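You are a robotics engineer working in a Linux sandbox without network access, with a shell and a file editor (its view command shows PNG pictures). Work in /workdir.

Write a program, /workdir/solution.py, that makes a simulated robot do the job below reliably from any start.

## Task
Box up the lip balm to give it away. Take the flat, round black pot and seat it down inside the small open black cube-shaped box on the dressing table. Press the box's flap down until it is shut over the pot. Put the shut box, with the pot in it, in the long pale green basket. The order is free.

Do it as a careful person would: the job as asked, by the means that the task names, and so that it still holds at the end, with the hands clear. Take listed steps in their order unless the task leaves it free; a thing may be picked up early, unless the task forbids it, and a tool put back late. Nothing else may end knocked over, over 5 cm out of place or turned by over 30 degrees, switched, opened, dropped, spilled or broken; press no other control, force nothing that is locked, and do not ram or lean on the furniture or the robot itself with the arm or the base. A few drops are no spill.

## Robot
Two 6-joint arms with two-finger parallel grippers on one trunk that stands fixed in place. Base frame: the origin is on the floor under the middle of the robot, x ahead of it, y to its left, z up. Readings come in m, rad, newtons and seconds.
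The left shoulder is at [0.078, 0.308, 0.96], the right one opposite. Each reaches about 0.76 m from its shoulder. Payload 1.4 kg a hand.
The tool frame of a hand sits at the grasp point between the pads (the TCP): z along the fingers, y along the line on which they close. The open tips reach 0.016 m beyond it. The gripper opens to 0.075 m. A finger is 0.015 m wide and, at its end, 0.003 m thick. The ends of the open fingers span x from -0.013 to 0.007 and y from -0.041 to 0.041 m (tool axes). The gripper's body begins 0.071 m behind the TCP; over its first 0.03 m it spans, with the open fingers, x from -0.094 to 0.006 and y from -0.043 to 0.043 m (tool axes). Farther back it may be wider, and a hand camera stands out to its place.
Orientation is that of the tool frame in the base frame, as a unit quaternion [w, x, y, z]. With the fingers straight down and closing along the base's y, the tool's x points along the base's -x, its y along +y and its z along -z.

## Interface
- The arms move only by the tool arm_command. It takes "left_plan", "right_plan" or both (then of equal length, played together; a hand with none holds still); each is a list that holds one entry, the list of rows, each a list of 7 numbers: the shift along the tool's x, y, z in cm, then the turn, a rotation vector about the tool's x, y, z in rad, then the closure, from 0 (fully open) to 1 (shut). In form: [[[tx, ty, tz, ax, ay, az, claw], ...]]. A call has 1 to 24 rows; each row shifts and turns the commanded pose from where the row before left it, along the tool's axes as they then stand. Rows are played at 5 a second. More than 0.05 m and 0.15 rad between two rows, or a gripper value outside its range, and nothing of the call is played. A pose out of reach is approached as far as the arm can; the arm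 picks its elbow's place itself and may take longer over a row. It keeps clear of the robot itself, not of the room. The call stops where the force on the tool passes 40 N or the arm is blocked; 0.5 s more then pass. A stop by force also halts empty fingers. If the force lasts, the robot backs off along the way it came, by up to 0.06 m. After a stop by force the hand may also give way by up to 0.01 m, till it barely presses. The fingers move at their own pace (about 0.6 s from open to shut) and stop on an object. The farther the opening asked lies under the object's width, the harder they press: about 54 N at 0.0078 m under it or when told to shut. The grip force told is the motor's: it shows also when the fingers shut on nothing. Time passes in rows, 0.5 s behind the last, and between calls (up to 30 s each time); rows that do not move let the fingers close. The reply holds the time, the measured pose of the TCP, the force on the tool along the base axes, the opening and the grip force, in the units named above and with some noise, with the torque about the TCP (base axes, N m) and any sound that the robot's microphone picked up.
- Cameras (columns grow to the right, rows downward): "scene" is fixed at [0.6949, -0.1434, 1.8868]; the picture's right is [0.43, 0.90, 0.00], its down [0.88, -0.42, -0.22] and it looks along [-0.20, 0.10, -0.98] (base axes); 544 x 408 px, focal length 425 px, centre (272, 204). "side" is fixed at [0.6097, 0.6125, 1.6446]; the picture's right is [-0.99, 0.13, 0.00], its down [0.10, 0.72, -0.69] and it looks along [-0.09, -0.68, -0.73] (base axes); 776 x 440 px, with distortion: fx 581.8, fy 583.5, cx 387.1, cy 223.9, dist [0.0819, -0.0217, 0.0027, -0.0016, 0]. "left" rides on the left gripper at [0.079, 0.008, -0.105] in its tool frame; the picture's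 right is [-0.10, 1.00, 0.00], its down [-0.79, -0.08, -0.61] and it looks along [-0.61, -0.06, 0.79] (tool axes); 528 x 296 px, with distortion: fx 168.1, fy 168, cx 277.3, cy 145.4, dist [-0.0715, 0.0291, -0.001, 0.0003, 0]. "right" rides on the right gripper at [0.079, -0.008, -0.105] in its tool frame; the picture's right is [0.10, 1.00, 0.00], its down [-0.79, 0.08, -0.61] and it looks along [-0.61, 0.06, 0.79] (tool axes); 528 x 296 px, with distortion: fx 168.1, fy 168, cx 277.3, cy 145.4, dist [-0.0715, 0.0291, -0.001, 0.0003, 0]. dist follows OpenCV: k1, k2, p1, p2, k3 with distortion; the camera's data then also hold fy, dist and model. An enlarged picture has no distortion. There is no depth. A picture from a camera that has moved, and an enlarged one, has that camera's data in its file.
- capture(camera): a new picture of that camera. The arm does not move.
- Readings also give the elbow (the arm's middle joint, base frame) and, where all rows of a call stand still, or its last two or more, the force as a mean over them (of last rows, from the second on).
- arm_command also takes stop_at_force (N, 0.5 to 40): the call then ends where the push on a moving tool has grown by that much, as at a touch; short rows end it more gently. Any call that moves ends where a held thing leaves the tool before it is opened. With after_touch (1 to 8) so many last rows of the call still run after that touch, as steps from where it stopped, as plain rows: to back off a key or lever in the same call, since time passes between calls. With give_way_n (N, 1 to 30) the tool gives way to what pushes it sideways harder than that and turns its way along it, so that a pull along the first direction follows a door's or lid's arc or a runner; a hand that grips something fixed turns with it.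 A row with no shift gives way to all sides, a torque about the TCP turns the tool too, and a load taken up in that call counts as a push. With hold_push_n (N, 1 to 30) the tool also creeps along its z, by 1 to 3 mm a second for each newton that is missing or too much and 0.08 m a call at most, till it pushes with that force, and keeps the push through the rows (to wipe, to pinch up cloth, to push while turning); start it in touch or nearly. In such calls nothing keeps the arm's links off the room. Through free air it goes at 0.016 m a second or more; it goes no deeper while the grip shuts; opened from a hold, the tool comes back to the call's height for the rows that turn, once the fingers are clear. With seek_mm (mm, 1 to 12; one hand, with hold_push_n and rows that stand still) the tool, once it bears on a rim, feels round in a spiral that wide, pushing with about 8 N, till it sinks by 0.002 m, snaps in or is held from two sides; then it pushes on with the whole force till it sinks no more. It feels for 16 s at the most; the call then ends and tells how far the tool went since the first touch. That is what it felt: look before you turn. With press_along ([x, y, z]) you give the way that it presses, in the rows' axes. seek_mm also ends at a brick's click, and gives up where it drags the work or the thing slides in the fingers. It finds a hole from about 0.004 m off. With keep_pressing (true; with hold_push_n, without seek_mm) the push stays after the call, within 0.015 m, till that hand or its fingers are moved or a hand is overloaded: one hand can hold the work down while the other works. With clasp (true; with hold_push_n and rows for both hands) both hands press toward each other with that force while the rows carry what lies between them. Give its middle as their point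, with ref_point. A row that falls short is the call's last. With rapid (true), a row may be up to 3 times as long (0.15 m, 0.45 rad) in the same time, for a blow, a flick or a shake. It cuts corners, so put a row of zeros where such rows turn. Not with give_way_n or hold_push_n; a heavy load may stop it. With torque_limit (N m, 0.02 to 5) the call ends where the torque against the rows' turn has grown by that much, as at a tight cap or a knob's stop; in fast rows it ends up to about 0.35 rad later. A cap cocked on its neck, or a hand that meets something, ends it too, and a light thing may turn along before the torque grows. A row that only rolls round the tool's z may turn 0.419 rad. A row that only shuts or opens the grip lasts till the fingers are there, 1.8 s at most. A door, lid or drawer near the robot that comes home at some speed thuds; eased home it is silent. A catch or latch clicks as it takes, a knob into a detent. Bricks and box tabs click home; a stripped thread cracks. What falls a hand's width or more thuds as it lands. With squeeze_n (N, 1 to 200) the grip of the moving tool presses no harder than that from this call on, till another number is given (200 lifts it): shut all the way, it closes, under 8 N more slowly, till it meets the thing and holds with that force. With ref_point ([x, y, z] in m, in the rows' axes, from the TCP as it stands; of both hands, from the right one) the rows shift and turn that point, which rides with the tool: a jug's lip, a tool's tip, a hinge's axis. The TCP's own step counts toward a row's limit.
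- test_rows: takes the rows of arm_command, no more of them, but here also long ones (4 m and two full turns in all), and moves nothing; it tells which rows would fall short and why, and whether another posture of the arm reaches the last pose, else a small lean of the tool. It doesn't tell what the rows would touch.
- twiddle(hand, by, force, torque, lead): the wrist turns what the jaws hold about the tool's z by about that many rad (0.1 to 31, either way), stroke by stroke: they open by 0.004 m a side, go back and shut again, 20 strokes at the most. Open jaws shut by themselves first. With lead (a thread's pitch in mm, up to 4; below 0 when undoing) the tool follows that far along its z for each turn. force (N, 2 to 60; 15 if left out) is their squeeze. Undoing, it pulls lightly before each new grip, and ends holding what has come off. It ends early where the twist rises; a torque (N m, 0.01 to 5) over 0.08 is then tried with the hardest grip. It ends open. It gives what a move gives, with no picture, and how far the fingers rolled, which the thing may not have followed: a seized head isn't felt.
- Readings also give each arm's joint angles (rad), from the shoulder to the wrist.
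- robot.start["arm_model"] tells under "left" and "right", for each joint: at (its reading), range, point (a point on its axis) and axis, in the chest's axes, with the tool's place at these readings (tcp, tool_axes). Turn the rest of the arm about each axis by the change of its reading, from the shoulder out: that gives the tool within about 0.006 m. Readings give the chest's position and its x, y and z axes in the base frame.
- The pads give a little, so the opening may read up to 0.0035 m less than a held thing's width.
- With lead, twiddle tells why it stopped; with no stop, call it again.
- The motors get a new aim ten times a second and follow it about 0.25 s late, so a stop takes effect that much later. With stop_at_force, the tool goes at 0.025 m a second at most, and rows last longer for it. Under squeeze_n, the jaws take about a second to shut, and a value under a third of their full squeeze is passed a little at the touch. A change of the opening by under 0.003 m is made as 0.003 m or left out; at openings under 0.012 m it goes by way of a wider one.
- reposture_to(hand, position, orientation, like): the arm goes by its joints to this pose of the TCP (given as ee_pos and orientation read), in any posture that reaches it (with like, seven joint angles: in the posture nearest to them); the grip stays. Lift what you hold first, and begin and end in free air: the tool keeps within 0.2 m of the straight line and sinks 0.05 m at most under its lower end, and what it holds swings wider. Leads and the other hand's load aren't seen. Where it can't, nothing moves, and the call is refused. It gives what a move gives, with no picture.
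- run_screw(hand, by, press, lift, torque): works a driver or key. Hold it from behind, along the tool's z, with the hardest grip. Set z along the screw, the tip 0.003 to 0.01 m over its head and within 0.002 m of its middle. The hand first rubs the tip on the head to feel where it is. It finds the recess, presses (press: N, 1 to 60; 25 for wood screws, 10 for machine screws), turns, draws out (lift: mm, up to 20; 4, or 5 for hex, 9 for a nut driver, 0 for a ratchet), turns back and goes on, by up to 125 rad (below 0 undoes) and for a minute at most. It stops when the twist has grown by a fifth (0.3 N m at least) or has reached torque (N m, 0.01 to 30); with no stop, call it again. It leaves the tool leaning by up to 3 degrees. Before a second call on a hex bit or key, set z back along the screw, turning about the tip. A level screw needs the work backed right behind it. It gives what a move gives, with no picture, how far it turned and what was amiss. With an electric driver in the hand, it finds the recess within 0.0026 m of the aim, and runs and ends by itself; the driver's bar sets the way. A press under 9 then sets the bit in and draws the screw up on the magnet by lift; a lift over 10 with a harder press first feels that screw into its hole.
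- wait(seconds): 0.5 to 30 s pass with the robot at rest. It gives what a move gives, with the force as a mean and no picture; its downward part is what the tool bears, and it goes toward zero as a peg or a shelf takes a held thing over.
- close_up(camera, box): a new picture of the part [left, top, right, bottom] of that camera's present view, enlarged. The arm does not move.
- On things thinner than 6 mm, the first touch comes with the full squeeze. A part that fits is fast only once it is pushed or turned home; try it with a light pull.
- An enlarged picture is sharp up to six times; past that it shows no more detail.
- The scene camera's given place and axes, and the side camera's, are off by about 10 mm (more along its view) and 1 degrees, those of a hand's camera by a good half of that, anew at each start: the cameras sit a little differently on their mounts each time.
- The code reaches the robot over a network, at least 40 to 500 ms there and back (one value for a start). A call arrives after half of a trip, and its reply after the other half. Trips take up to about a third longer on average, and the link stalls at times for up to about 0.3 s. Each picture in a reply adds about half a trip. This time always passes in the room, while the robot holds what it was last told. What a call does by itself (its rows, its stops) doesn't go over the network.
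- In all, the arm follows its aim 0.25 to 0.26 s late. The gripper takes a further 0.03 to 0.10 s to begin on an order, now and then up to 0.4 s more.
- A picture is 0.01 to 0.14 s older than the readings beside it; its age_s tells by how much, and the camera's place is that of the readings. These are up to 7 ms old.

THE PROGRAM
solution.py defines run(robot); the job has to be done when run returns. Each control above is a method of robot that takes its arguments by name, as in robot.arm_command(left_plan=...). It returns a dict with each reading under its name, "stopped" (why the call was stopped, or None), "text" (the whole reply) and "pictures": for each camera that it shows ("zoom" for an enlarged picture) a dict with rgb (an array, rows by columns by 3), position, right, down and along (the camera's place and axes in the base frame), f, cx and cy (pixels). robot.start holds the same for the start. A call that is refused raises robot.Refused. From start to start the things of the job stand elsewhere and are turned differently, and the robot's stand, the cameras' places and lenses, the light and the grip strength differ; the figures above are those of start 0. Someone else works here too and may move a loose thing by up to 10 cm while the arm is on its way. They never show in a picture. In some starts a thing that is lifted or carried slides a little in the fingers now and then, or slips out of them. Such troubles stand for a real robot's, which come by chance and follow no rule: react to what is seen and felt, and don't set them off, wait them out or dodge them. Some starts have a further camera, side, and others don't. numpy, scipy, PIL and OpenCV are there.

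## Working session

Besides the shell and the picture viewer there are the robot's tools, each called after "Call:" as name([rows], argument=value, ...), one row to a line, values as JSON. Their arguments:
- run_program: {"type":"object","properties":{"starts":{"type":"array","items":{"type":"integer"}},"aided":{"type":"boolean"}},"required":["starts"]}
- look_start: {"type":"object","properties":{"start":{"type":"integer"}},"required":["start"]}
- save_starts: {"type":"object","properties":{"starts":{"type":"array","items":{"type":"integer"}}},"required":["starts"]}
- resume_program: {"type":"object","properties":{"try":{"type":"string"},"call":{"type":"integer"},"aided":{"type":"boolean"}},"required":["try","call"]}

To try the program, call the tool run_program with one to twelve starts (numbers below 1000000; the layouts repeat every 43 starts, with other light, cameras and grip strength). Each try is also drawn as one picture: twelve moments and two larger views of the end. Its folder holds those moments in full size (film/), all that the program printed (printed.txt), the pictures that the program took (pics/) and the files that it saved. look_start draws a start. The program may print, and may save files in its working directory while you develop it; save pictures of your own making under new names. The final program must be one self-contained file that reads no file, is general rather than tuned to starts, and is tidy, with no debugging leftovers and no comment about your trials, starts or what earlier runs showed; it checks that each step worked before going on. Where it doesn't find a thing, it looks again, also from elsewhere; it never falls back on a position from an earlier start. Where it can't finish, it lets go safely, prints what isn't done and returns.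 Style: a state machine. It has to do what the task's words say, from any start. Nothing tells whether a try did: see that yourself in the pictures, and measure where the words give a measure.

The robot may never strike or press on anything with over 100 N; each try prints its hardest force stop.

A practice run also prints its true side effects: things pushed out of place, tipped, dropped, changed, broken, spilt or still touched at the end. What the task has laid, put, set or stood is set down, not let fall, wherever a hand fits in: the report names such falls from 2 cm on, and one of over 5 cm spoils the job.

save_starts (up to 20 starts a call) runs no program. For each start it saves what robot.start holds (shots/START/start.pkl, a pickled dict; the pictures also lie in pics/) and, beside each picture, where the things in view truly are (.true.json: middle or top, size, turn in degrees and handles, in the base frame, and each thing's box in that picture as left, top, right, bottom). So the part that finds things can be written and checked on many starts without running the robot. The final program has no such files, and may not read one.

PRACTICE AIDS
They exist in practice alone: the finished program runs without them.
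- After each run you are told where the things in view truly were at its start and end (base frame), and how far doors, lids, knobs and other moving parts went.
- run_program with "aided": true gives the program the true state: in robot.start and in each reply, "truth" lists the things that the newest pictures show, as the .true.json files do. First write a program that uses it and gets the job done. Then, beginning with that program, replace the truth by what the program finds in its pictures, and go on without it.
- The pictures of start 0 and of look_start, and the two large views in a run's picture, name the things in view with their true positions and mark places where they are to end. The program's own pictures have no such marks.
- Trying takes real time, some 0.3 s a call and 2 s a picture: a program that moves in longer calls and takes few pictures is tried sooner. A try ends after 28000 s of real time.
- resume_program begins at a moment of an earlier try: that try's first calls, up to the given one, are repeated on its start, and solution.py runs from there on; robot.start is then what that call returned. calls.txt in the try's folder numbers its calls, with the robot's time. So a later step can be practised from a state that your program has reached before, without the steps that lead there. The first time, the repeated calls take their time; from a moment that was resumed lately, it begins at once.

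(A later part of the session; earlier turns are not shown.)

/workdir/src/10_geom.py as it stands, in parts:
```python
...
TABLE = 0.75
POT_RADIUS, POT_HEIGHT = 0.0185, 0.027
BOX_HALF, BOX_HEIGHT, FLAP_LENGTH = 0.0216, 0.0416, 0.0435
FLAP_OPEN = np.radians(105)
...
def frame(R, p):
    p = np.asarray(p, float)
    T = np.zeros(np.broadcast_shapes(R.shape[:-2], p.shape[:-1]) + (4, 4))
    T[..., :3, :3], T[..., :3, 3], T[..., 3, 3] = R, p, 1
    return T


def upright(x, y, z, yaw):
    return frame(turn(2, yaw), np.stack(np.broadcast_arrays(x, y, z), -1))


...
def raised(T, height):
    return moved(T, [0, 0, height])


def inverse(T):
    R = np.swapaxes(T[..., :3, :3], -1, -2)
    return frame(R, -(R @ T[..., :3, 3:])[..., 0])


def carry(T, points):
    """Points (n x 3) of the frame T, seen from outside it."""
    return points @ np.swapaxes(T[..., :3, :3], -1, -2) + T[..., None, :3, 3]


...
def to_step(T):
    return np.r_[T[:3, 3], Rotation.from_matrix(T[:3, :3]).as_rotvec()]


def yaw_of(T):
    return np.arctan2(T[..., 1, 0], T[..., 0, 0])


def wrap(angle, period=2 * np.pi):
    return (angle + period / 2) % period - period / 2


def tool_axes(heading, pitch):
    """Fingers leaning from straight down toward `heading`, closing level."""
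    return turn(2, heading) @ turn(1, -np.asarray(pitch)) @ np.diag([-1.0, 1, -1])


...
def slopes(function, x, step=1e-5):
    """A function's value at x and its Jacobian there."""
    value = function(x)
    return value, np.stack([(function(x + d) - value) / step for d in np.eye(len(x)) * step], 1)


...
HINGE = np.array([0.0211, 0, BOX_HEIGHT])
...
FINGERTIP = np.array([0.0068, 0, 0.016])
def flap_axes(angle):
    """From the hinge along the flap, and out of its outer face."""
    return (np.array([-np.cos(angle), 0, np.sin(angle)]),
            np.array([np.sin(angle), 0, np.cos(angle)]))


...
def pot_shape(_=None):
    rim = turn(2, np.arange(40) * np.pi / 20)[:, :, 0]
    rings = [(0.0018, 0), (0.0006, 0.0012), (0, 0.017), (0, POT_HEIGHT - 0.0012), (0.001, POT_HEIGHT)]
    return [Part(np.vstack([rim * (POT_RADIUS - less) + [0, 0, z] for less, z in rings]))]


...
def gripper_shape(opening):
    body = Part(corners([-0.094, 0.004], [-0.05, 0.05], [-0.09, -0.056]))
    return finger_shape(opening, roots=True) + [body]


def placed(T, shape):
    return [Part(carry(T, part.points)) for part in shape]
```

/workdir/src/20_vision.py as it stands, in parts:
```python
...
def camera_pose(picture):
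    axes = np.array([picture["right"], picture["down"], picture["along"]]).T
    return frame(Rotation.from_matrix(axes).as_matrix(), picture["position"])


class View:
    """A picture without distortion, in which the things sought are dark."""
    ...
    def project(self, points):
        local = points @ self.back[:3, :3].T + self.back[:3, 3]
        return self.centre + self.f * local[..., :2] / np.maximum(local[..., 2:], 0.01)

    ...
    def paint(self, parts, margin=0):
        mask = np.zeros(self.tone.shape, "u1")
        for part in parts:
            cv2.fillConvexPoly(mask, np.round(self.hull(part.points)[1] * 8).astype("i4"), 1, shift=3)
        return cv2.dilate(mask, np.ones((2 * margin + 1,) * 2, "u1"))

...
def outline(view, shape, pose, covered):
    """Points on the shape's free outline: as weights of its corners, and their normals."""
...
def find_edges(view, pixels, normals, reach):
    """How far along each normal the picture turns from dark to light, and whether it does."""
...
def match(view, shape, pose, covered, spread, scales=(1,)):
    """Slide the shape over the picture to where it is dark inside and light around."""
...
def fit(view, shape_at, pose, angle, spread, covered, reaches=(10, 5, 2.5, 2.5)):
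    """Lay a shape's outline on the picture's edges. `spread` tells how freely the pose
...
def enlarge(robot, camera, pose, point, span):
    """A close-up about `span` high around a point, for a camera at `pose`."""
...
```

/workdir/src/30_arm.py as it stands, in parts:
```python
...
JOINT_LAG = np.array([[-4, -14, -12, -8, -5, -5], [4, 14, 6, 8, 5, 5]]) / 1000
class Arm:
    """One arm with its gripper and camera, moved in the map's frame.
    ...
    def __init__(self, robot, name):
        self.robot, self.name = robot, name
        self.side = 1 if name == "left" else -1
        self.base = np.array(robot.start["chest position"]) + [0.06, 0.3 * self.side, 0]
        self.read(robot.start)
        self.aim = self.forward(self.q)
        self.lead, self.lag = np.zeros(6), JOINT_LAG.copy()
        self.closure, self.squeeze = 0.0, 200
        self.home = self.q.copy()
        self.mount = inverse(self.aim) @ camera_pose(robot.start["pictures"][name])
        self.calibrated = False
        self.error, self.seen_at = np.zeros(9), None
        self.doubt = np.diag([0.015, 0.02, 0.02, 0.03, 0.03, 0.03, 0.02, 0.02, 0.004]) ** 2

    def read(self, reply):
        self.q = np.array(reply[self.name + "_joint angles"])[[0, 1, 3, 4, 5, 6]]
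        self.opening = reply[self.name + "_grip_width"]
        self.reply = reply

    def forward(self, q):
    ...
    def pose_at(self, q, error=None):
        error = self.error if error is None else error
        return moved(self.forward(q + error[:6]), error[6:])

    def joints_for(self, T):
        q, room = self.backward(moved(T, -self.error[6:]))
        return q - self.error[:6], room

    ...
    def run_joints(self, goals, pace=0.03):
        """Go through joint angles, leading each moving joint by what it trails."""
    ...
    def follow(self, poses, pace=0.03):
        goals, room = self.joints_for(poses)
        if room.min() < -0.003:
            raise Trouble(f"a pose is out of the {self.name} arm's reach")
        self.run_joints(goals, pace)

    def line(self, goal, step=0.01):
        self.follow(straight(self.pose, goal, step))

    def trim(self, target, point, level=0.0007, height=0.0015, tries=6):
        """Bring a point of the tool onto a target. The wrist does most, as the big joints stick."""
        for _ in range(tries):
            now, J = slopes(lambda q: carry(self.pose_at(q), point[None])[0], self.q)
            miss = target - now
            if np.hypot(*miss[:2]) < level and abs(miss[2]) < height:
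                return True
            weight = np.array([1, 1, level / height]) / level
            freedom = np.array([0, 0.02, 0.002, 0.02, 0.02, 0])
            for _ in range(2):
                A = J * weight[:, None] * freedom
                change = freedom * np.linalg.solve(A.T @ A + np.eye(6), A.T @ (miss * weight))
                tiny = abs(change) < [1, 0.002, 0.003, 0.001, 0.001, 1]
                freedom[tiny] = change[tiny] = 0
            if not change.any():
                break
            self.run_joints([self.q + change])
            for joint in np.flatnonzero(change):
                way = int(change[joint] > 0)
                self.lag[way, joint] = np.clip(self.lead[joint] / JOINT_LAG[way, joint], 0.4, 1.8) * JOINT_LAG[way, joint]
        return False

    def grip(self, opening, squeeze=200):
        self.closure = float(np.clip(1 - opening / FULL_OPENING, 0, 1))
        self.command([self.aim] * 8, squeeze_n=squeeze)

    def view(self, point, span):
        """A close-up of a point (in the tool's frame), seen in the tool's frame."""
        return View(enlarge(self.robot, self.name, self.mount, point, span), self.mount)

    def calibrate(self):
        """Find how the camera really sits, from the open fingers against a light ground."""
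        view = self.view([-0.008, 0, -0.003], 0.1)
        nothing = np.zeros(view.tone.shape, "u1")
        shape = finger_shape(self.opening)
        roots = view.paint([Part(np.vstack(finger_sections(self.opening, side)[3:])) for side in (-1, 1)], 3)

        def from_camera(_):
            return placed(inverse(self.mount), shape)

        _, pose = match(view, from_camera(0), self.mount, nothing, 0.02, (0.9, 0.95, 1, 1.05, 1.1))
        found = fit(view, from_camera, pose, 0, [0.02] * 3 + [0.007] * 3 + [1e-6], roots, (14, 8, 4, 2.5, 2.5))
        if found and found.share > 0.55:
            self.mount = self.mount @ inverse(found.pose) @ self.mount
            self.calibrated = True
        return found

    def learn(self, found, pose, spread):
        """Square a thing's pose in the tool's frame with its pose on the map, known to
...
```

```bash
cd /workdir && python3 - <<'EOF'
import re
s=open('src/30_arm.py').read()
s=s.replace('''        self.q = np.array(reply[self.name + "_joint angles"])[[0, 1, 3, 4, 5, 6]]
        self.opening = reply[self.name + "_grip_width"]
        self.reply = reply
''','''        self.reply, self.opening = reply, reply[self.name + "_grip_width"]
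        self.q = np.array(reply[self.name + "_joint angles"])[[0, 1, 3, 4, 5, 6]]
        axes = Rotation.from_quat(np.roll(reply[self.name + "_orientation"], -1)).as_matrix()
        self.sharpen(frame(axes, reply[self.name + "_ee_pos"]))

    def sharpen(self, pose):
        """Refine the joint angles with a reading of the tool's pose, which is steadier."""
        weight = np.array([10, 10, 10, 1, 1, 1])
        miss, J = slopes(lambda q: to_step(inverse(pose) @ self.forward(q)) * weight, self.q)
        self.q = self.q - np.linalg.solve(J.T @ J + np.eye(6), J.T @ miss)
''')
s=s.replace('''        self.mount = inverse(self.aim) @ camera_pose(robot.start["pictures"][name])
        self.calibrated = False
''','''        self.told_mount = inverse(self.aim) @ camera_pose(robot.start["pictures"][name])
        self.mount, self.calibrated = self.told_mount, False
''')
s=s.replace('''        return View(enlarge(self.robot, self.name, self.mount, point, span), self.mount)
''','''        picture = enlarge(self.robot, self.name, self.mount, point, span)
        self.sharpen(camera_pose(picture) @ inverse(self.told_mount))
        return View(picture, self.mount)
''')
s=s.replace('''        _, pose = match(view, from_camera(0), self.mount, nothing, 0.02, (0.9, 0.95, 1, 1.05, 1.1))
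        found = fit(view, from_camera, pose, 0, [0.02] * 3 + [0.007] * 3 + [1e-6], roots, (14, 8, 4, 2.5, 2.5))
''','''        fits = []
        for scale in (0.88, 0.94, 1, 1.06, 1.12):
            _, pose = match(view, shape, np.eye(4), nothing, 0.02, (scale,))
            fits.append(fit(view, from_camera, pose @ self.mount, 0, [0.02] * 3 + [0.007] * 3 + [1e-6], roots))
        found = max(filter(None, fits), key=lambda f: f.hits, default=None)
''')
open('src/30_arm.py','w').write(s)
EOF
python3 t_fit.py | head -12
```

```text
runs/008_start0/log.pkl left 188 0.93 [ 0.98 -9.37 -7.02  0.01  0.15 -0.11] 0.13 2.220446049250313e-16 [-0.47  0.29 -0.6 ]
runs/008_start0/log.pkl right 189 0.82 [-1.41  1.23 -0.58  0.41 -0.04 -0.12] 0.13 1.3322676295501878e-15 [ 0.02 -0.12  0.01]
runs/008_start1/log.pkl left 199 0.90 [-6.17  1.26 -8.    0.49 -0.05 -0.09] 0.13 4.440892098500626e-16 [-0.48  0.21 -0.33]
runs/008_start1/log.pkl right 189 0.87 [ 5.11 -3.93  4.59  0.06 -0.04  0.08] 0.12 4.440892098500626e-16 [0.03 0.17 0.32]
runs/008_start18/log.pkl left 209 0.85 [-3.4   7.49 13.58 -0.56 -0.22 -0.59] 0.13 7.771561172376096e-16 [-0.72  0.14  0.14]
runs/008_start18/log.pkl right 204 0.87 [0.17 0.7  8.39 0.13 0.15 0.42] 0.12 3.3306690738754696e-16 [-0.23  0.12  0.28]
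runs/008_start8/log.pkl left 224 0.94 [ 0.73  1.43  6.95 -0.16 -0.21 -0.6 ] 0.15 7.771561172376096e-16 [-0.91  0.09  0.01]
runs/008_start8/log.pkl right 193 0.81 [-2.76  0.77  9.12 -0.14 -0.44 -0.57] 0.13 5.551115123125783e-16 [-0.03  0.14  0.37]
runs/008_start9/log.pkl left 205 0.90 [-4.1   0.02  0.38  0.19  0.16  0.1 ] 0.14 4.440892098500626e-16 [-0.33  0.55 -0.49]
runs/008_start9/log.pkl right 191 0.82 [ 0.39  1.6  -0.46 -0.07 -0.17 -0.26] 0.13 8.881784197001252e-16 [0.22 0.05 0.17]
none
006_start4 8 left pot 0.88 102 0.97 fl 105.0 [ -0.44   1.05 -16.87  -0.09   3.73  -0.  ] [0.67 0.23 0.43 0.62 0.94 0.01] True 0.05
```

View /workdir/v/a.png

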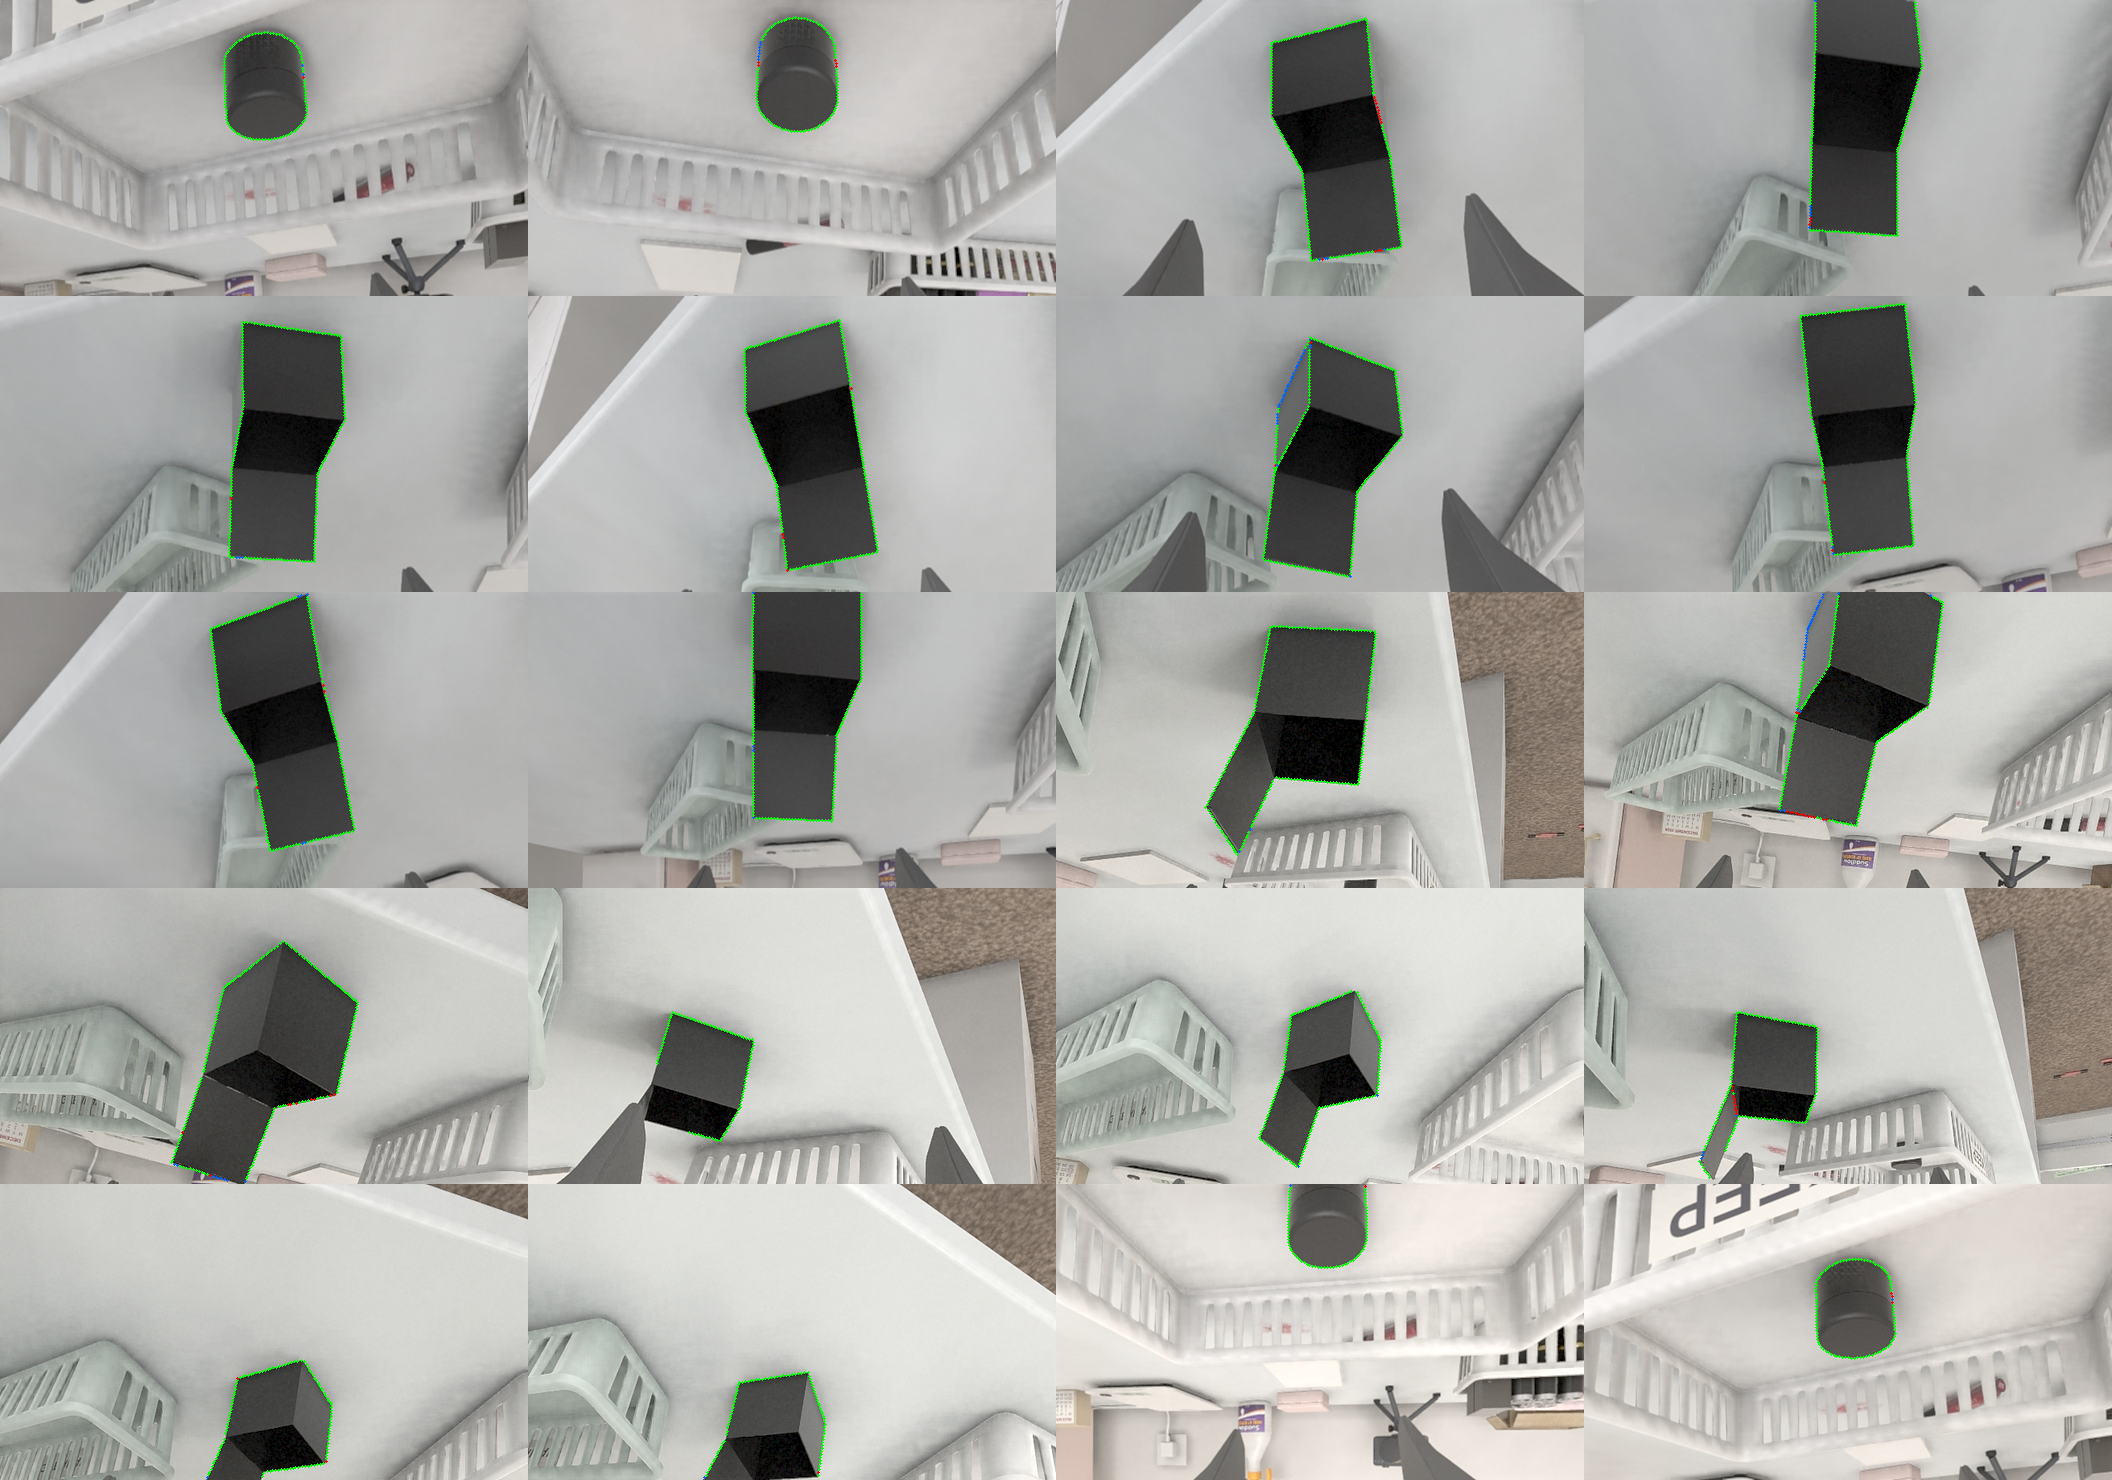

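```bash
cd /workdir && cat > src/x_dev.py <<'EOF'
import pickle
np.set_printoptions(precision=1,suppress=True,linewidth=200)
LOG=[]
U=np.array([1000,1000,1000,57.3,57.3,57.3])
def draw(view,shape,pose,covered):
    im=(255*(view.rgb/255)**.6).astype('u1').copy()
    try:
        w,n=outline(view,shape,pose,covered); P=view.project(carry(pose,w@np.vstack([p.points for p in shape]))); o,c=find_edges(view,P,n,2.5)
        for p,oo,cc in zip(P,o,c): cv2.circle(im,(int(p[0]+.5),int(p[1]+.5)),1,(0,255,0) if cc and abs(oo)<.9 else (255,0,0) if cc else (0,100,255),-1)
    except Exception as e: pass
    return im
IMS=[]
def note(im,text):
    im=im.copy(); cv2.putText(im,f'{len(IMS)} {text}',(4,14),0,.5,(255,255,0),1); IMS.append(cv2.resize(im,(int(im.shape[1]*296/im.shape[0]),296))[:,:528])
def mont(ims,fn,n=4):
    w=528;h=296; M=np.zeros((h*((len(ims)+n-1)//n),w*n,3),'u1')
    for i,im in enumerate(ims): M[h*(i//n):h*(i//n)+im.shape[0],w*(i%n):w*(i%n)+im.shape[1]]=im
    cv2.imwrite(fn,M[...,::-1])
def dump():
    for k in range(0,len(IMS),16): mont(IMS[k:k+16],f'm{k//16}.jpg')
    pickle.dump(LOG,open('log.pkl','wb'))
EOF
cat > src/x_exp1.py <<'EOF'
def truth(r): return {t['name']:t for t in r['truth']}
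def tip_pose(point,heading,pitch):
    R=tool_axes(heading,pitch); return frame(R,np.array(point)-R@FINGERTIP)
def look(a,sh,M,ang,tag,span=.09,hold=(),sp=.01,free=.05,mid=.02):
    q0=a.pose; O=inverse(a.pose)@M; v=a.view(carry(O,np.array([[0,0,mid]]))[0],span); creep=(a.pose-q0)[:3,3]*1000
    cov=v.paint(gripper_shape(a.opening)+list(hold),3); O=inverse(a.pose)@M
    sc,P=match(v,sh(ang),O,cov,sp,(.9,.95,1,1.05,1.1) if sp>.011 else (1,))
    box=sh is box_shape
    F=fit(v,sh,P,ang,[.02]*3+[.05,.05,.1 if box else 1e-4,free],cov)
    if F is None: print(tag,'no fit'); note(draw(v,sh(ang),P,cov),tag); return M,ang
    pre=to_step(inverse(M)@a.pose@F.pose)
    M2,ok=a.learn(F,M,[.001,.001,0,0,0,.01 if box else 10])
    print(tag,F.hits,'%.2f fl %.0f'%(F.share,np.degrees(F.angle)),pre*U,np.sqrt(np.diag(F.doubt))[:3]*1000,ok,'creep',creep)
    note(draw(v,sh(F.angle),F.pose,cov),tag); return M2,F.angle
def inhand(a,O,tag,sh=pot_shape,ang=0):
    v=a.view(carry(O,np.array([[0,0,.014]]))[0],.07); cov=v.paint(gripper_shape(a.opening+.001),2)
    F=fit(v,sh,O,ang,[.004]*3+[.06,.06,1e-4,1e-4],cov)
    print(tag,F.hits,'%.2f'%F.share,to_step(inverse(O)@F.pose)*U,np.sqrt(np.diag(F.doubt))*U,'in tool',F.pose[:3,3]*1000); note(draw(v,sh(ang),F.pose,cov),tag); return F.pose
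def outside(robot,X,tag):
    for cam in('side','scene'):
        if cam in robot.start['pictures']:
            r=robot.close_up(camera=cam,box=_box(robot,cam,X)); note((255*(r['pictures']['zoom']['rgb']/255)**.6).astype('u1'),tag); break
    T=truth(r); print('  truth',tag,[(k[-8:],T[k]['centre'],T[k].get('yaw'),T[k].get('tilt'),T[k].get('now')) for k in('lip balm pot','lip balm box','lip balm box flap') if k in T]); return T
def _box(robot,cam,X):
    p=robot.start['pictures'][cam]; u=View(p,camera_pose(p)).project(np.array(X)); s=np.array(p['rgb'].shape[1::-1]); h=s/12; u=np.clip(u,h,s-h); return [int(x) for x in np.r_[u-h,u+h]]
def extra(a):
    ex=[l for l in a.reply['text'].split('\n') if not l.startswith(('t:','left_','right_','chest')) and 'joints allow' not in l]
    if ex: print('   !',ex)
def boxnow(robot):
    T=truth(robot.capture(camera='scene')); b=T['lip balm box']; return upright(*b['centre'][:2],TABLE,np.radians(b['yaw']+90))
def run(robot):
    try: job(robot)
    finally: dump()
def job(robot):
    a=Arm(robot,'left'); T=truth(robot.start); pitch=np.radians(PITCH)
    pot=upright(*T['lip balm pot']['centre'][:2],TABLE+.002,0)
    hd=np.arctan2(*(pot[:2,3]-a.base[:2])[::-1]); d=np.array([np.cos(hd),np.sin(hd),0])
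    a.run_joints([a.joints_for(tip_pose(pot[:3,3]-.09*d+[0,0,.13],hd,np.radians(30)))[0]])
    F=a.calibrate(); print('cal',F.hits,F.share,to_step(inverse(a.told_mount)@a.mount)*U)
    pot,_=look(a,pot_shape,pot,0,'pot far',.14,sp=.03)
    G=lambda:tip_pose(pot[:3,3]-.0015*d+[0,0,POT_HEIGHT-DEPTH],hd,pitch)
    a.grip(.056); a.line(raised(G(),.06),.02); a.line(raised(G(),.025)); pot,_=look(a,pot_shape,pot,0,'pot hover')
    a.line(G(),.006); print('trim',a.trim(carry(G(),FINGERTIP[None])[0],FINGERTIP,.001,.001)); pot,_=look(a,pot_shape,pot,0,'pot at',.07)
    print('grasp err',to_step(inverse(pot)@a.pose@inverse(G())@pot)*U)
    a.grip(0,15); extra(a); print('w',a.opening,a.reply['left_finger_force']); O=inverse(a.pose)@pot
    O=inhand(a,O,'gripped')
    a.line(raised(a.pose,.075)); extra(a); O=inhand(a,O,'lifted'); print('w',a.opening)
    box=boxnow(robot); 
    def I(h):
        hd=np.arctan2(*(box[:2,3]-a.base[:2])[::-1]); R=tool_axes(hd,pitch); return frame(R,box[:3,3]+[0,0,BOX_HEIGHT+h]-R@O[:3,3])
    a.line(I(.06),.025); b2=boxnow(robot)
    if np.abs(b2-box).max()>.005: box=b2; print('moved'); a.line(I(.06),.025)
    O=inhand(a,O,'over box'); H=lambda:placed(O,pot_shape())
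    box,fl=look(a,box_shape,box,FLAP_OPEN,'box far',.12,H(),.02,mid=.035)
    a.line(I(.03)); box,fl=look(a,box_shape,box,fl,'box 30',.1,H(),mid=.035)
    rim=lambda h:box[:3,3]+[0,0,BOX_HEIGHT+h]
    off=lambda:((a.pose@O)[:3,3]-rim(0))*1000
    a.line(I(.007),.006); print('off',off()); print(a.trim(rim(.007),O[:3,3]),off()); box,fl=look(a,box_shape,box,fl,'box 7',.09,H(),mid=.03); print('off',off())
    print(a.trim(rim(.005),O[:3,3],height=.003),off()); outside(robot,rim(0),'hover')
    low=(a.pose@O)[2,3]-carry(a.pose,FINGERTIP[None])[0,2]+.0015; print('low',low)
    for h in(-.002,-.009,low):
        print(h,a.trim(rim(h),O[:3,3],.001,.0015),off()); box,fl=look(a,box_shape,box,fl,'box in',.09,H(),mid=.03); print('off',off())
    outside(robot,rim(0),'in')
    a.grip(a.opening+.007); extra(a); outside(robot,rim(0),'released')
    a.line(raised(a.pose,.06)); a.grip(0.002); box,fl=look(a,box_shape,box,fl,'box after',.1,mid=.035)
    hd=np.arctan2(*(box[:2,3]-a.base[:2])[::-1])
    def arc(ang,rho=.036,out=0.):
        al,o=flap_axes(np.radians(ang)); return tip_pose(carry(box,(HINGE+al*rho+o*out)[None])[0],hd,pitch)
    a.line(raised(arc(135),.035)); a.line(arc(135)); box,fl=look(a,box_shape,box,fl,'behind',.1,mid=.035)
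    for A in([125,115,105,95,85],[75,65,55,45],[35,25,15]):
        a.follow(np.array([arc(x) for x in A])); extra(a); outside(robot,rim(0),f'arc {A[-1]}'); print(a.reply['left_contact_force'])
    for z in(.004,0,-.004,-.010,-.02):
        a.run_joints([a.joints_for(arc(0,out=z))[0]]); extra(a); print(z,(carry(inverse(box)@a.pose,FINGERTIP[None])[0])*1000,a.reply['left_mean force']); outside(robot,rim(0),f'press {z}')
    a.line(raised(a.pose,.05)); outside(robot,rim(0),'off'); box,fl=look(a,box_shape,box,0,'shut',.1,free=.2)
PITCH=35;DEPTH=.007
EOF
cat > build.sh <<'EOF'
#!/bin/bash
cd /workdir/src; cat "$@" > ../solution.py
EOF
chmod +x build.sh; ./build.sh 10_geom.py 20_vision.py 30_arm.py x_dev.py x_exp1.py
```

```text
(no output)
```

Call:
run_program(starts=[4], aided=true)

```text
start 4: the program crashed; ended at 72 s after 53 calls; force stops 0; side effects: none; picture: runs/009_start4/film.png
truly, at the start (base frame, m): lip balm pot middle [0.63, 0.25, 0.764], turned -90.0 degrees; lip balm box middle [0.557, 0.004, 0.77], turned -114.0 degrees; lip balm box flap middle [0.581, -0.007, 0.813], turned to 105.0 degrees (shut 0.0, open 170.0); give away basket top [0.714, -0.15, 0.752], turned 131.0 degrees; give away basket middle [0.714, -0.15, 0.778], turned 131.0 degrees
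truly, at the end (base frame, m): lip balm pot middle [0.546, 0.008, 0.763], turned -115.0 degrees; lip balm box middle [0.545, 0.009, 0.77], turned -119.0 degrees; lip balm box flap middle [0.569, -0.004, 0.813], turned to 107.5 degrees (shut 0.0, open 170.0); give away basket top [0.714, -0.15, 0.752], turned 131.0 degrees; balm pot lid middle [0.546, 0.008, 0.773], turned -115.0 degrees; give away basket middle [0.714, -0.15, 0.778], turned 131.0 degrees; keep basket middle [0.63, 0.25, 0.778], turned -90.0 degrees; round liquid lipstick wand cap middle [0.81, 0.282, 0.758], turned -139.0 degrees; round liquid lipstick middle [0.796, 0.298, 0.758], turned -139.0 degrees; swatch tile middle [0.935, 0.193, 0.753], turned 0.0 degrees
truly, parts that move: lip balm box flap turns from 0 (shut) to 170 (open) degrees: 105 at the start, 105 to 107.5 on the way, 107.5 at the end; lipstick carton flap turns from 0 (shut) to 170 (open) degrees: -0 at the start, -0 to -0 on the way, -0 at the end; lipstick bullet slides from 0 (shut) to 16 (open) mm: -0 at the start, -0 to -0 on the way, -0 at the end; lipstick twist barrel turns from 0 (shut) to 360 (open) degrees: -0 at the start, -0 to -0 on the way, -0 at the end; lipstick twist barrel turns from 0 (shut) to 360 (open) degrees: -0 at the start, -0 to -0 on the way, -0 at the end; lipstick carton flap turns from 0 (shut) to 170 (open) degrees: -0 at the start, -0 to -0 on the way, -0 at the end; lipstick twist barrel turns from 0 (shut) to 360 (open) degrees: -0 at the start, -0 to -0 on the way, -0 at the end; lipstick carton flap turns from 0 (shut) to 170 (open) degrees: -0 at the start, -0 to -0 on the way, -0 at the end
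 0.   0.4 -0.   1.7  0. ] [0.3 0.1 0.2 0.4 0.4 0. ] in tool [19.4 -0.4 31.3]
w 0.0361
over box 79 0.61 [ 0.5  0.  -0.3  0.1 -1.2  0. ] [0.4 0.1 0.2 0.4 0.8 0. ] in tool [19.2 -0.4 31.9]
box far 176 0.96 fl 106 [-4.  -4.5  3.3 -0.5  0.1  1. ] [0.2 0.2 0.3] True creep [-0.  0.  0.]
box 30 193 0.99 fl 106 [ 0.1  0.1  0.7 -0.3 -0.1 -0. ] [0.2 0.1 0.2] True creep [-0.5  0.  -0.5]
off [-3.2  2.6  2.1]
True [0.  0.1 7.5]
box 7 170 0.99 fl 106 [ 0.6  2.4  0.1 -0.1  0.3  0.3] [0.2 0.1 0.2] True creep [-0.5  0.5 -0. ]
off [-2.1 -1.4  7.4]
False [ 2.  -0.6  6. ]
  truth hover [('balm pot', [0.558, 0.004, 0.81], -115.0, 0, None), ('balm box', [0.557, 0.004, 0.77], -114.0, 0, None), ('box flap', [0.581, -0.007, 0.813], None, None, 105.0)]
low -0.018639714123532436
-0.002 True [-0.7  0.7 -3.2]
box in 156 0.98 fl 106 [-0.4 -0.6 -0.7 -0.  -0.   0. ] [0.2 0.1 0.2] True creep [-0.6  0.2 -0.2]
off [-0.7  1.3 -2.7]
-0.009 True [ 0.8 -0.3 -8.1]
box in 146 0.97 fl 106 [-4.5 -0.4  0.  -0.1  0.3  0.2] [0.2 0.1 0.1] True creep [-0.5  0.1 -0.1]
off [ 4.2 -1.4 -8.2]
-0.018639714123532436 True [ -0.4   0.7 -18.3]
box in 109 0.83 fl 106 [-8.5  1.   2.2  0.   6.7 -2.8] [0.3 0.2 0.1] False creep [-0.4  0.2 -0.4]
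off [  5.   -2.5 -20.8]
  truth in [('balm pot', [0.549, 0.008, 0.786], -113.0, 16, None), ('balm box', [0.548, 0.009, 0.773], -117.0, 7, None), ('box flap', [0.577, -0.006, 0.811], None, None, 107.2)]
  truth released [('balm pot', [0.546, 0.008, 0.763], -115.0, 0, None), ('balm box', [0.545, 0.009, 0.77], -119.0, 0, None), ('box flap', [0.569, -0.004, 0.813], None, None, 107.5)]
box after 197 0.97 fl 107 [-0.3 -0.2 -1.8 -0.1 -1.3 -2.1] [0.4 0.1 0.3] True creep [-0.4  0.   0.1]
Traceback (most recent call last):
  File "solution.py", line 574, in run
    try: job(robot)
         ~~~^^^^^^^
  File "solution.py", line 611, in job
    a.line(raised(arc(135),.035)); a.line(arc(135)); box,fl=look(a,box_shape,box,fl,'behind',.1,mid=.035)
    ~~~~~~^^^^^^^^^^^^^^^^^^^^^^^
  File "solution.py", line 449, in line
    self.follow(straight(self.pose, goal, step))
    ~~~~~~~~~~~^^^^^^^^^^^^^^^^^^^^^^^^^^^^^^^^^
  File "solution.py", line 445, in follow
    raise Trouble(f"a pose is out of the {self.name} arm's reach")
<run_path>.Trouble: a pose is out of the left arm's reach
```

```bash
cd /workdir; head -14 runs/009_start4/printed.txt
```

```text
cal 181 0.7298387096774194 [ 0.   1.5  1.3 -0.5 -0.4 -0. ]
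pot far 88 0.96 fl 0 [ -3.2   3.2 -14.5   0.4   0.8   0. ] [0.9 0.2 0.7] True creep [-0.1  0.   0. ]
pot hover 122 0.89 fl 0 [ 3.8 -5.   4.6  0.3  2.7 -0. ] [0.4 0.1 0.2] True creep [-0.2  0.3 -0.3]
trim True
pot at 83 0.55 fl 0 [-0.8  0.4  1.7 -0.3 -0.5  0. ] [0.3 0.1 0.1] True creep [-0.3  0.5 -0.1]
grasp err [ 1.   0.7 -2.8  0.6  0.3  0.4]
w 0.0361 15.0
gripped 65 0.50 [ 0.6 -0.2  0.2 -0.2 -0.7 -0. ] [0.4 0.1 0.2 0.4 0.9 0. ] in tool [19.1 -0.4 32. ]
lifted 122 0.95 [-0.6  0.   0.4 -0.   1.7  0. ] [0.3 0.1 0.2 0.4 0.4 0. ] in tool [19.4 -0.4 31.3]
w 0.0361
over box 79 0.61 [ 0.5  0.  -0.3  0.1 -1.2  0. ] [0.4 0.1 0.2 0.4 0.8 0. ] in tool [19.2 -0.4 31.9]
box far 176 0.96 fl 106 [-4.  -4.5  3.3 -0.5  0.1  1. ] [0.2 0.2 0.3] True creep [-0.  0.  0.]
box 30 193 0.99 fl 106 [ 0.1  0.1  0.7 -0.3 -0.1 -0. ] [0.2 0.1 0.2] True creep [-0.5  0.  -0.5]
off [-3.2  2.6  2.1]
```

View /workdir/runs/009_start4/m0.jpg

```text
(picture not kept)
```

```bash
cd /workdir && python3 - <<'EOF'
s=open('src/30_arm.py').read()
s=s.replace('''        picture = enlarge(self.robot, self.name, self.mount, point, span)
        self.sharpen(camera_pose(picture) @ inverse(self.told_mount))
        return View(picture, self.mount)
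''','''        return View(enlarge(self.robot, self.name, self.mount, point, span), self.mount)
''')
a=s.index('    def trim('); b=s.index('    def grip(')
s=s[:a]+'''    def nudge(self, change):
        """A small move of single joints; what they trail by is kept for the next."""
        before = self.q
        self.run_joints([self.q + change])
        print('    nudge',change[[1,3,4]]*1000,'got',(self.q-before)*1000,'lead',self.lead*1000)
        for joint in np.flatnonzero(change):
            way = int(change[joint] > 0)
            usual = JOINT_LAG[way, joint]
            self.lag[way, joint] = usual * np.clip(self.lead[joint] / usual, 0.4, 1.8)

    def steer(self, target, point):
        """The changes of wrist and of shoulder that bring a point of the tool onto a target."""
        now, J = slopes(lambda q: carry(self.pose_at(q), point[None])[0], self.q)
        shoulder, lift, swing = np.linalg.solve(J[:, [1, 3, 4]], target - now)
        return np.array([0, 0, 0, lift, swing, 0]), np.array([0, shoulder, 0, 0, 0, 0])

    def line_up(self, target, point, within=0.002):
        """Set the wrist so that the shoulder alone will take the point to the target."""
        for _ in range(7):
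            wrist = self.steer(target, point)[0]
            if abs(wrist).max() < within:
                return True
            self.nudge(wrist * (abs(wrist) > within / 2))
        return False

    def trim(self, target, point, within=0.003):
        for _ in range(4):
            self.line_up(target, point, within)
            shoulder = self.steer(target, point)[1]
            if abs(shoulder).max() < within:
                break
            self.nudge(shoulder)

'''+s[b:]
open('src/30_arm.py','w').write(s)
s=open('src/x_exp1.py').read()
a=s.index('def job(robot):')
open('src/x_util.py','w').write(s[:a])
open('src/x_exp2.py','w').write('''def job(robot):
    a=Arm(robot,'left'); T=truth(robot.start); pitch=np.radians(PITCH)
    pot=upright(*T['lip balm pot']['centre'][:2],TABLE+.002,0)
    hd=np.arctan2(*(pot[:2,3]-a.base[:2])[::-1]); d=np.array([np.cos(hd),np.sin(hd),0])
    a.run_joints([a.joints_for(tip_pose(pot[:3,3]-.09*d+[0,0,.13],hd,np.radians(30)))[0]])
    F=a.calibrate(); print('cal',F.hits,F.share,to_step(inverse(a.told_mount)@a.mount)*U)
    pot,_=look(a,pot_shape,pot,0,'pot far',.14,sp=.03)
    G=lambda:tip_pose(pot[:3,3]-.0015*d+[0,0,POT_HEIGHT-DEPTH],hd,pitch)
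    a.grip(.056); a.line(raised(G(),.06),.02); a.line(raised(G(),.03)); pot,_=look(a,pot_shape,pot,0,'pot hover')
    a.line(raised(G(),.003),.006); a.trim(carry(G(),FINGERTIP[None])[0],FINGERTIP); pot,_=look(a,pot_shape,pot,0,'pot at',.07)
    print('grasp err',to_step(inverse(pot)@a.pose@inverse(G())@pot)*U)
    a.grip(0,20); extra(a); O=inverse(a.pose)@pot
    a.line(raised(a.pose,.075)); extra(a); O=inhand(a,O,'lifted'); print('w',a.opening)
    box=boxnow(robot); 
    def I(h):
        hd=np.arctan2(*(box[:2,3]-a.base[:2])[::-1]); R=tool_axes(hd,pitch); return frame(R,box[:3,3]+[0,0,BOX_HEIGHT+h]-R@O[:3,3])
    a.line(I(.055),.025); b2=boxnow(robot)
    if np.abs(b2-box).max()>.005: box=b2; print('moved'); a.line(I(.055),.025)
    H=lambda:placed(O,pot_shape())
    box,fl=look(a,box_shape,box,FLAP_OPEN,'box far',.12,H(),.02,mid=.035)
    hd=np.arctan2(*(box[:2,3]-a.base[:2])[::-1]); print('hinge rel',np.degrees(wrap(yaw_of(box)-hd)))
    rim=lambda h:box[:3,3]+[0,0,BOX_HEIGHT+h]
    off=lambda:((inverse(box)@a.pose@O)[:3,3]-[0,0,BOX_HEIGHT])*1000
    a.line(I(.010),.008); 
    for k in range(3):
        box,fl=look(a,box_shape,box,fl,'box 10',.09,H(),mid=.03); print('off',off(),'wrist',a.steer(rim(0),O[:3,3])[0][3:5]*1000)
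        if abs(a.steer(rim(0),O[:3,3])[0]).max()<.0025: break
        a.line_up(rim(0),O[:3,3])
    print('est',(a.pose@O)[:3,3]*1000-box[:3,3]*1000); outside(robot,rim(0),'hover')
    a.nudge(a.steer(rim(-.004),O[:3,3])[1]); box,fl=look(a,box_shape,box,fl,'in 4',.09,H(),mid=.03); print('off',off())
    a.trim(rim(-.009),O[:3,3]); box,fl=look(a,box_shape,box,fl,'in 9',.09,H(),mid=.03); print('off',off())
    print('est',(a.pose@O)[:3,3]*1000-box[:3,3]*1000); outside(robot,rim(0),'in')
    for dx,dy in((5,0),(-5,0),(0,5),(0,-5)):
        t=rim(-.009)+box[:3,:3]@[dx/1000,dy/1000,0]; a.line_up(t,O[:3,3],.005); box,fl=look(a,box_shape,box,fl,'drag',.09,H(),mid=.03); print('DRAG',dx,dy,'off',off())
    low=(a.pose@O)[2,3]-carry(a.pose,FINGERTIP[None])[0,2]+.002
    a.trim(rim(low),O[:3,3]); box,fl=look(a,box_shape,box,fl,'low',.09,H(),mid=.03); print('off',off(),low)
    outside(robot,rim(0),'in')
    a.grip(a.opening+.007); extra(a); outside(robot,rim(0),'released')
    a.line(raised(a.pose,.06)); a.grip(0.002); box,fl=look(a,box_shape,box,fl,'box after',.1,mid=.035)
    hd=np.arctan2(*(box[:2,3]-a.base[:2])[::-1])
    def arc(ang,rho=.036,out=0.):
        al,o=flap_axes(np.radians(ang)); return tip_pose(carry(box,(HINGE+al*rho+o*out)[None])[0],hd,pitch)
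    while a.joints_for(raised(arc(135),.035))[1]<.003: pitch+=.05
    print('pitch',np.degrees(pitch))
    a.line(raised(arc(135),.035)); a.line(arc(135)); box,fl=look(a,box_shape,box,fl,'behind',.1,mid=.035)
    for A in([125,115,105,95,85],[75,65,55,45],[35,25,15]):
        a.follow(np.array([arc(x) for x in A])); extra(a); outside(robot,rim(0),f'arc {A[-1]}'); print(a.reply['left_contact_force'])
    for z in(.004,0,-.004,-.010,-.02):
        a.run_joints([a.joints_for(arc(0,out=z))[0]]); extra(a); print(z,(carry(inverse(box)@a.pose,FINGERTIP[None])[0])*1000,a.reply['left_mean force']); outside(robot,rim(0),f'press {z}')
    a.line(raised(a.pose,.05)); outside(robot,rim(0),'off'); box,fl=look(a,box_shape,box,0,'shut',.1,free=.2)
PITCH=40;DEPTH=.007
''')
EOF
./build.sh 10_geom.py 20_vision.py 30_arm.py x_dev.py x_util.py x_exp2.py; sed -i 's/^def run(robot):/def run(robot):\n    import sys; sys.stdout=open("out.txt","w",buffering=1)/' src/x_util.py; ./build.sh 10_geom.py 20_vision.py 30_arm.py x_dev.py x_util.py x_exp2.py
```

```text
(no output)
```

Call:
run_program(starts=[4,36], aided=true)

```text
start 4: the program crashed; ended at 26 s after 14 calls; force stops 0; side effects: none; picture: runs/010_start4/film.png
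truly, at the start (base frame, m): lip balm pot middle [0.63, 0.25, 0.764], turned -90.0 degrees; lip balm box middle [0.557, 0.004, 0.77], turned -114.0 degrees; lip balm box flap middle [0.581, -0.007, 0.813], turned to 105.0 degrees (shut 0.0, open 170.0); give away basket top [0.714, -0.15, 0.752], turned 131.0 degrees; give away basket middle [0.714, -0.15, 0.778], turned 131.0 degrees
truly, at the end (base frame, m): lip balm pot middle [0.615, 0.235, 0.764], turned -78.0 degrees; lip balm box middle [0.557, 0.004, 0.77], turned -114.0 degrees; lip balm box flap middle [0.581, -0.007, 0.813], turned to 105.0 degrees (shut 0.0, open 170.0); give away basket top [0.714, -0.15, 0.752], turned 131.0 degrees; balm pot lid middle [0.615, 0.235, 0.774], turned -78.0 degrees; keep basket middle [0.63, 0.25, 0.778], turned -90.0 degrees; round liquid lipstick middle [0.796, 0.298, 0.758], turned -139.0 degrees; round liquid lipstick wand cap middle [0.81, 0.282, 0.758], turned -139.0 degrees; lipstick carton flap middle [0.809, 0.398, 0.832], turned to -0.0 degrees (shut 0.0, open 170.0); lipstick carton middle [0.809, 0.398, 0.792], turned -86.0 degrees; lipstick bullet middle [0.8, 0.42, 0.808], slid to -0.0 (shut 0.0, open 0.016); clear-topped lipstick cap middle [0.8, 0.42, 0.803], turned -86.0 degrees; lipstick twist barrel middle [0.8, 0.42, 0.8], turned to -0.0 degrees (shut 0.0, open 360.0); clear-topped lipstick middle [0.8, 0.42, 0.766], turned -86.0 degrees; lipstick carton flap middle [0.836, 0.4, 0.832], turned to -0.0 degrees (shut 0.0, open 170.0); clear-topped lipstick cap middle [0.799, 0.439, 0.803], turned -86.0 degrees
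truly, parts that move: lip balm box flap turns from 0 (shut) to 170 (open) degrees: 105 at the start, 105 to 105 on the way, 105 at the end; lipstick carton flap turns from 0 (shut) to 170 (open) degrees: -0 at the start, -0 to -0 on the way, -0 at the end; lipstick bullet slides from 0 (shut) to 16 (open) mm: -0 at the start, -0 to -0 on the way, -0 at the end; lipstick twist barrel turns from 0 (shut) to 360 (open) degrees: -0 at the start, -0 to -0 on the way, -0 at the end; lipstick twist barrel turns from 0 (shut) to 360 (open) degrees: -0 at the start, -0 to -0 on the way, -0 at the end; lipstick carton flap turns from 0 (shut) to 170 (open) degrees: -0 at the start, -0 to -0 on the way, -0 at the end; lipstick twist barrel turns from 0 (shut) to 360 (open) degrees: -0 at the start, -0 to -0 on the way, -0 at the end; lipstick carton flap turns from 0 (shut) to 170 (open) degrees: -0 at the start, -0 to -0 on the way, -0 at the end
Traceback (most recent call last):
  File "solution.py", line 584, in run
    try: job(robot)
         ~~~^^^^^^^
  File "solution.py", line 598, in job
    a.line(raised(a.pose,.075)); extra(a); O=inhand(a,O,'lifted'); print('w',a.opening)
    ~~~~~~^^^^^^^^^^^^^^^^^^^^^
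  File "solution.py", line 449, in line
    self.follow(straight(self.pose, goal, step))
    ~~~~~~~~~~~^^^^^^^^^^^^^^^^^^^^^^^^^^^^^^^^^
  File "solution.py", line 446, in follow
    self.run_joints(goals, pace)
    ~~~~~~~~~~~~~~~^^^^^^^^^^^^^
  File "solution.py", line 438, in run_joints
    self.command(aims + [previous] * 2)
    ~~~~~~~~~~~~^^^^^^^^^^^^^^^^^^^^^^^
  File "solution.py", line 420, in command
    raise Trouble(f"the {self.name} arm was stopped: {self.reply['stopped']}")
<run_path>.Trouble: the left arm was stopped: stopped in row 7 (left hand): the held thing left the tool; the commanded pose is now the measured one

start 36: the program ran to its end; ended at 119 s after 107 calls; force stops 0; side effects: none; picture: runs/010_start36/film.png
truly, at the start (base frame, m): lip balm pot middle [0.58, 0.25, 0.764], turned -90.0 degrees; lip balm box middle [0.542, -0.01, 0.77], turned 84.0 degrees; lip balm box flap middle [0.516, -0.007, 0.813], turned to 105.0 degrees (shut 0.0, open 170.0); give away basket top [0.702, -0.191, 0.752], turned -3.0 degrees; balm pot lid middle [0.58, 0.25, 0.774], turned -90.0 degrees; keep basket middle [0.58, 0.25, 0.778], turned -90.0 degrees
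truly, at the end (base frame, m): lip balm pot middle [0.571, -0.012, 0.763], turned -118.0 degrees; lip balm box middle [0.572, -0.013, 0.77], turned 77.0 degrees; lip balm box flap middle [0.572, -0.013, 0.791], turned to -0.0 degrees (shut 0.0, open 170.0); give away basket top [0.702, -0.191, 0.752], turned -3.0 degrees; balm pot lid middle [0.571, -0.012, 0.773], turned -118.0 degrees; give away basket middle [0.702, -0.191, 0.778], turned -3.0 degrees; keep basket middle [0.58, 0.25, 0.778], turned -90.0 degrees; round liquid lipstick wand cap middle [0.76, 0.282, 0.758], turned -139.0 degrees; round liquid lipstick middle [0.746, 0.298, 0.758], turned -139.0 degrees; swatch tile middle [0.885, 0.193, 0.753], turned 0.0 degrees; parcel scale tare button middle [0.929, -0.18, 0.769], slid to -0.0 (shut 0.0, open 0.002)
truly, parts that move: lip balm box flap turns from 0 (shut) to 170 (open) degrees: 105 at the start, -0 to 130.7 on the way, -0 at the end; lipstick carton flap turns from 0 (shut) to 170 (open) degrees: -0 at the start, -0 to -0 on the way, -0 at the end; lipstick carton flap turns from 0 (shut) to 170 (open) degrees: -0 at the start, -0 to -0 on the way, -0 at the end; parcel scale tare button slides from 0 (shut) to 2 (open) mm: -0 at the start, -0 to -0 on the way, -0 at the end; right unit top drawer slides from 0 (shut) to 400 (open) mm: 0 at the start, 0 to 0 on the way, 0 at the end
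```

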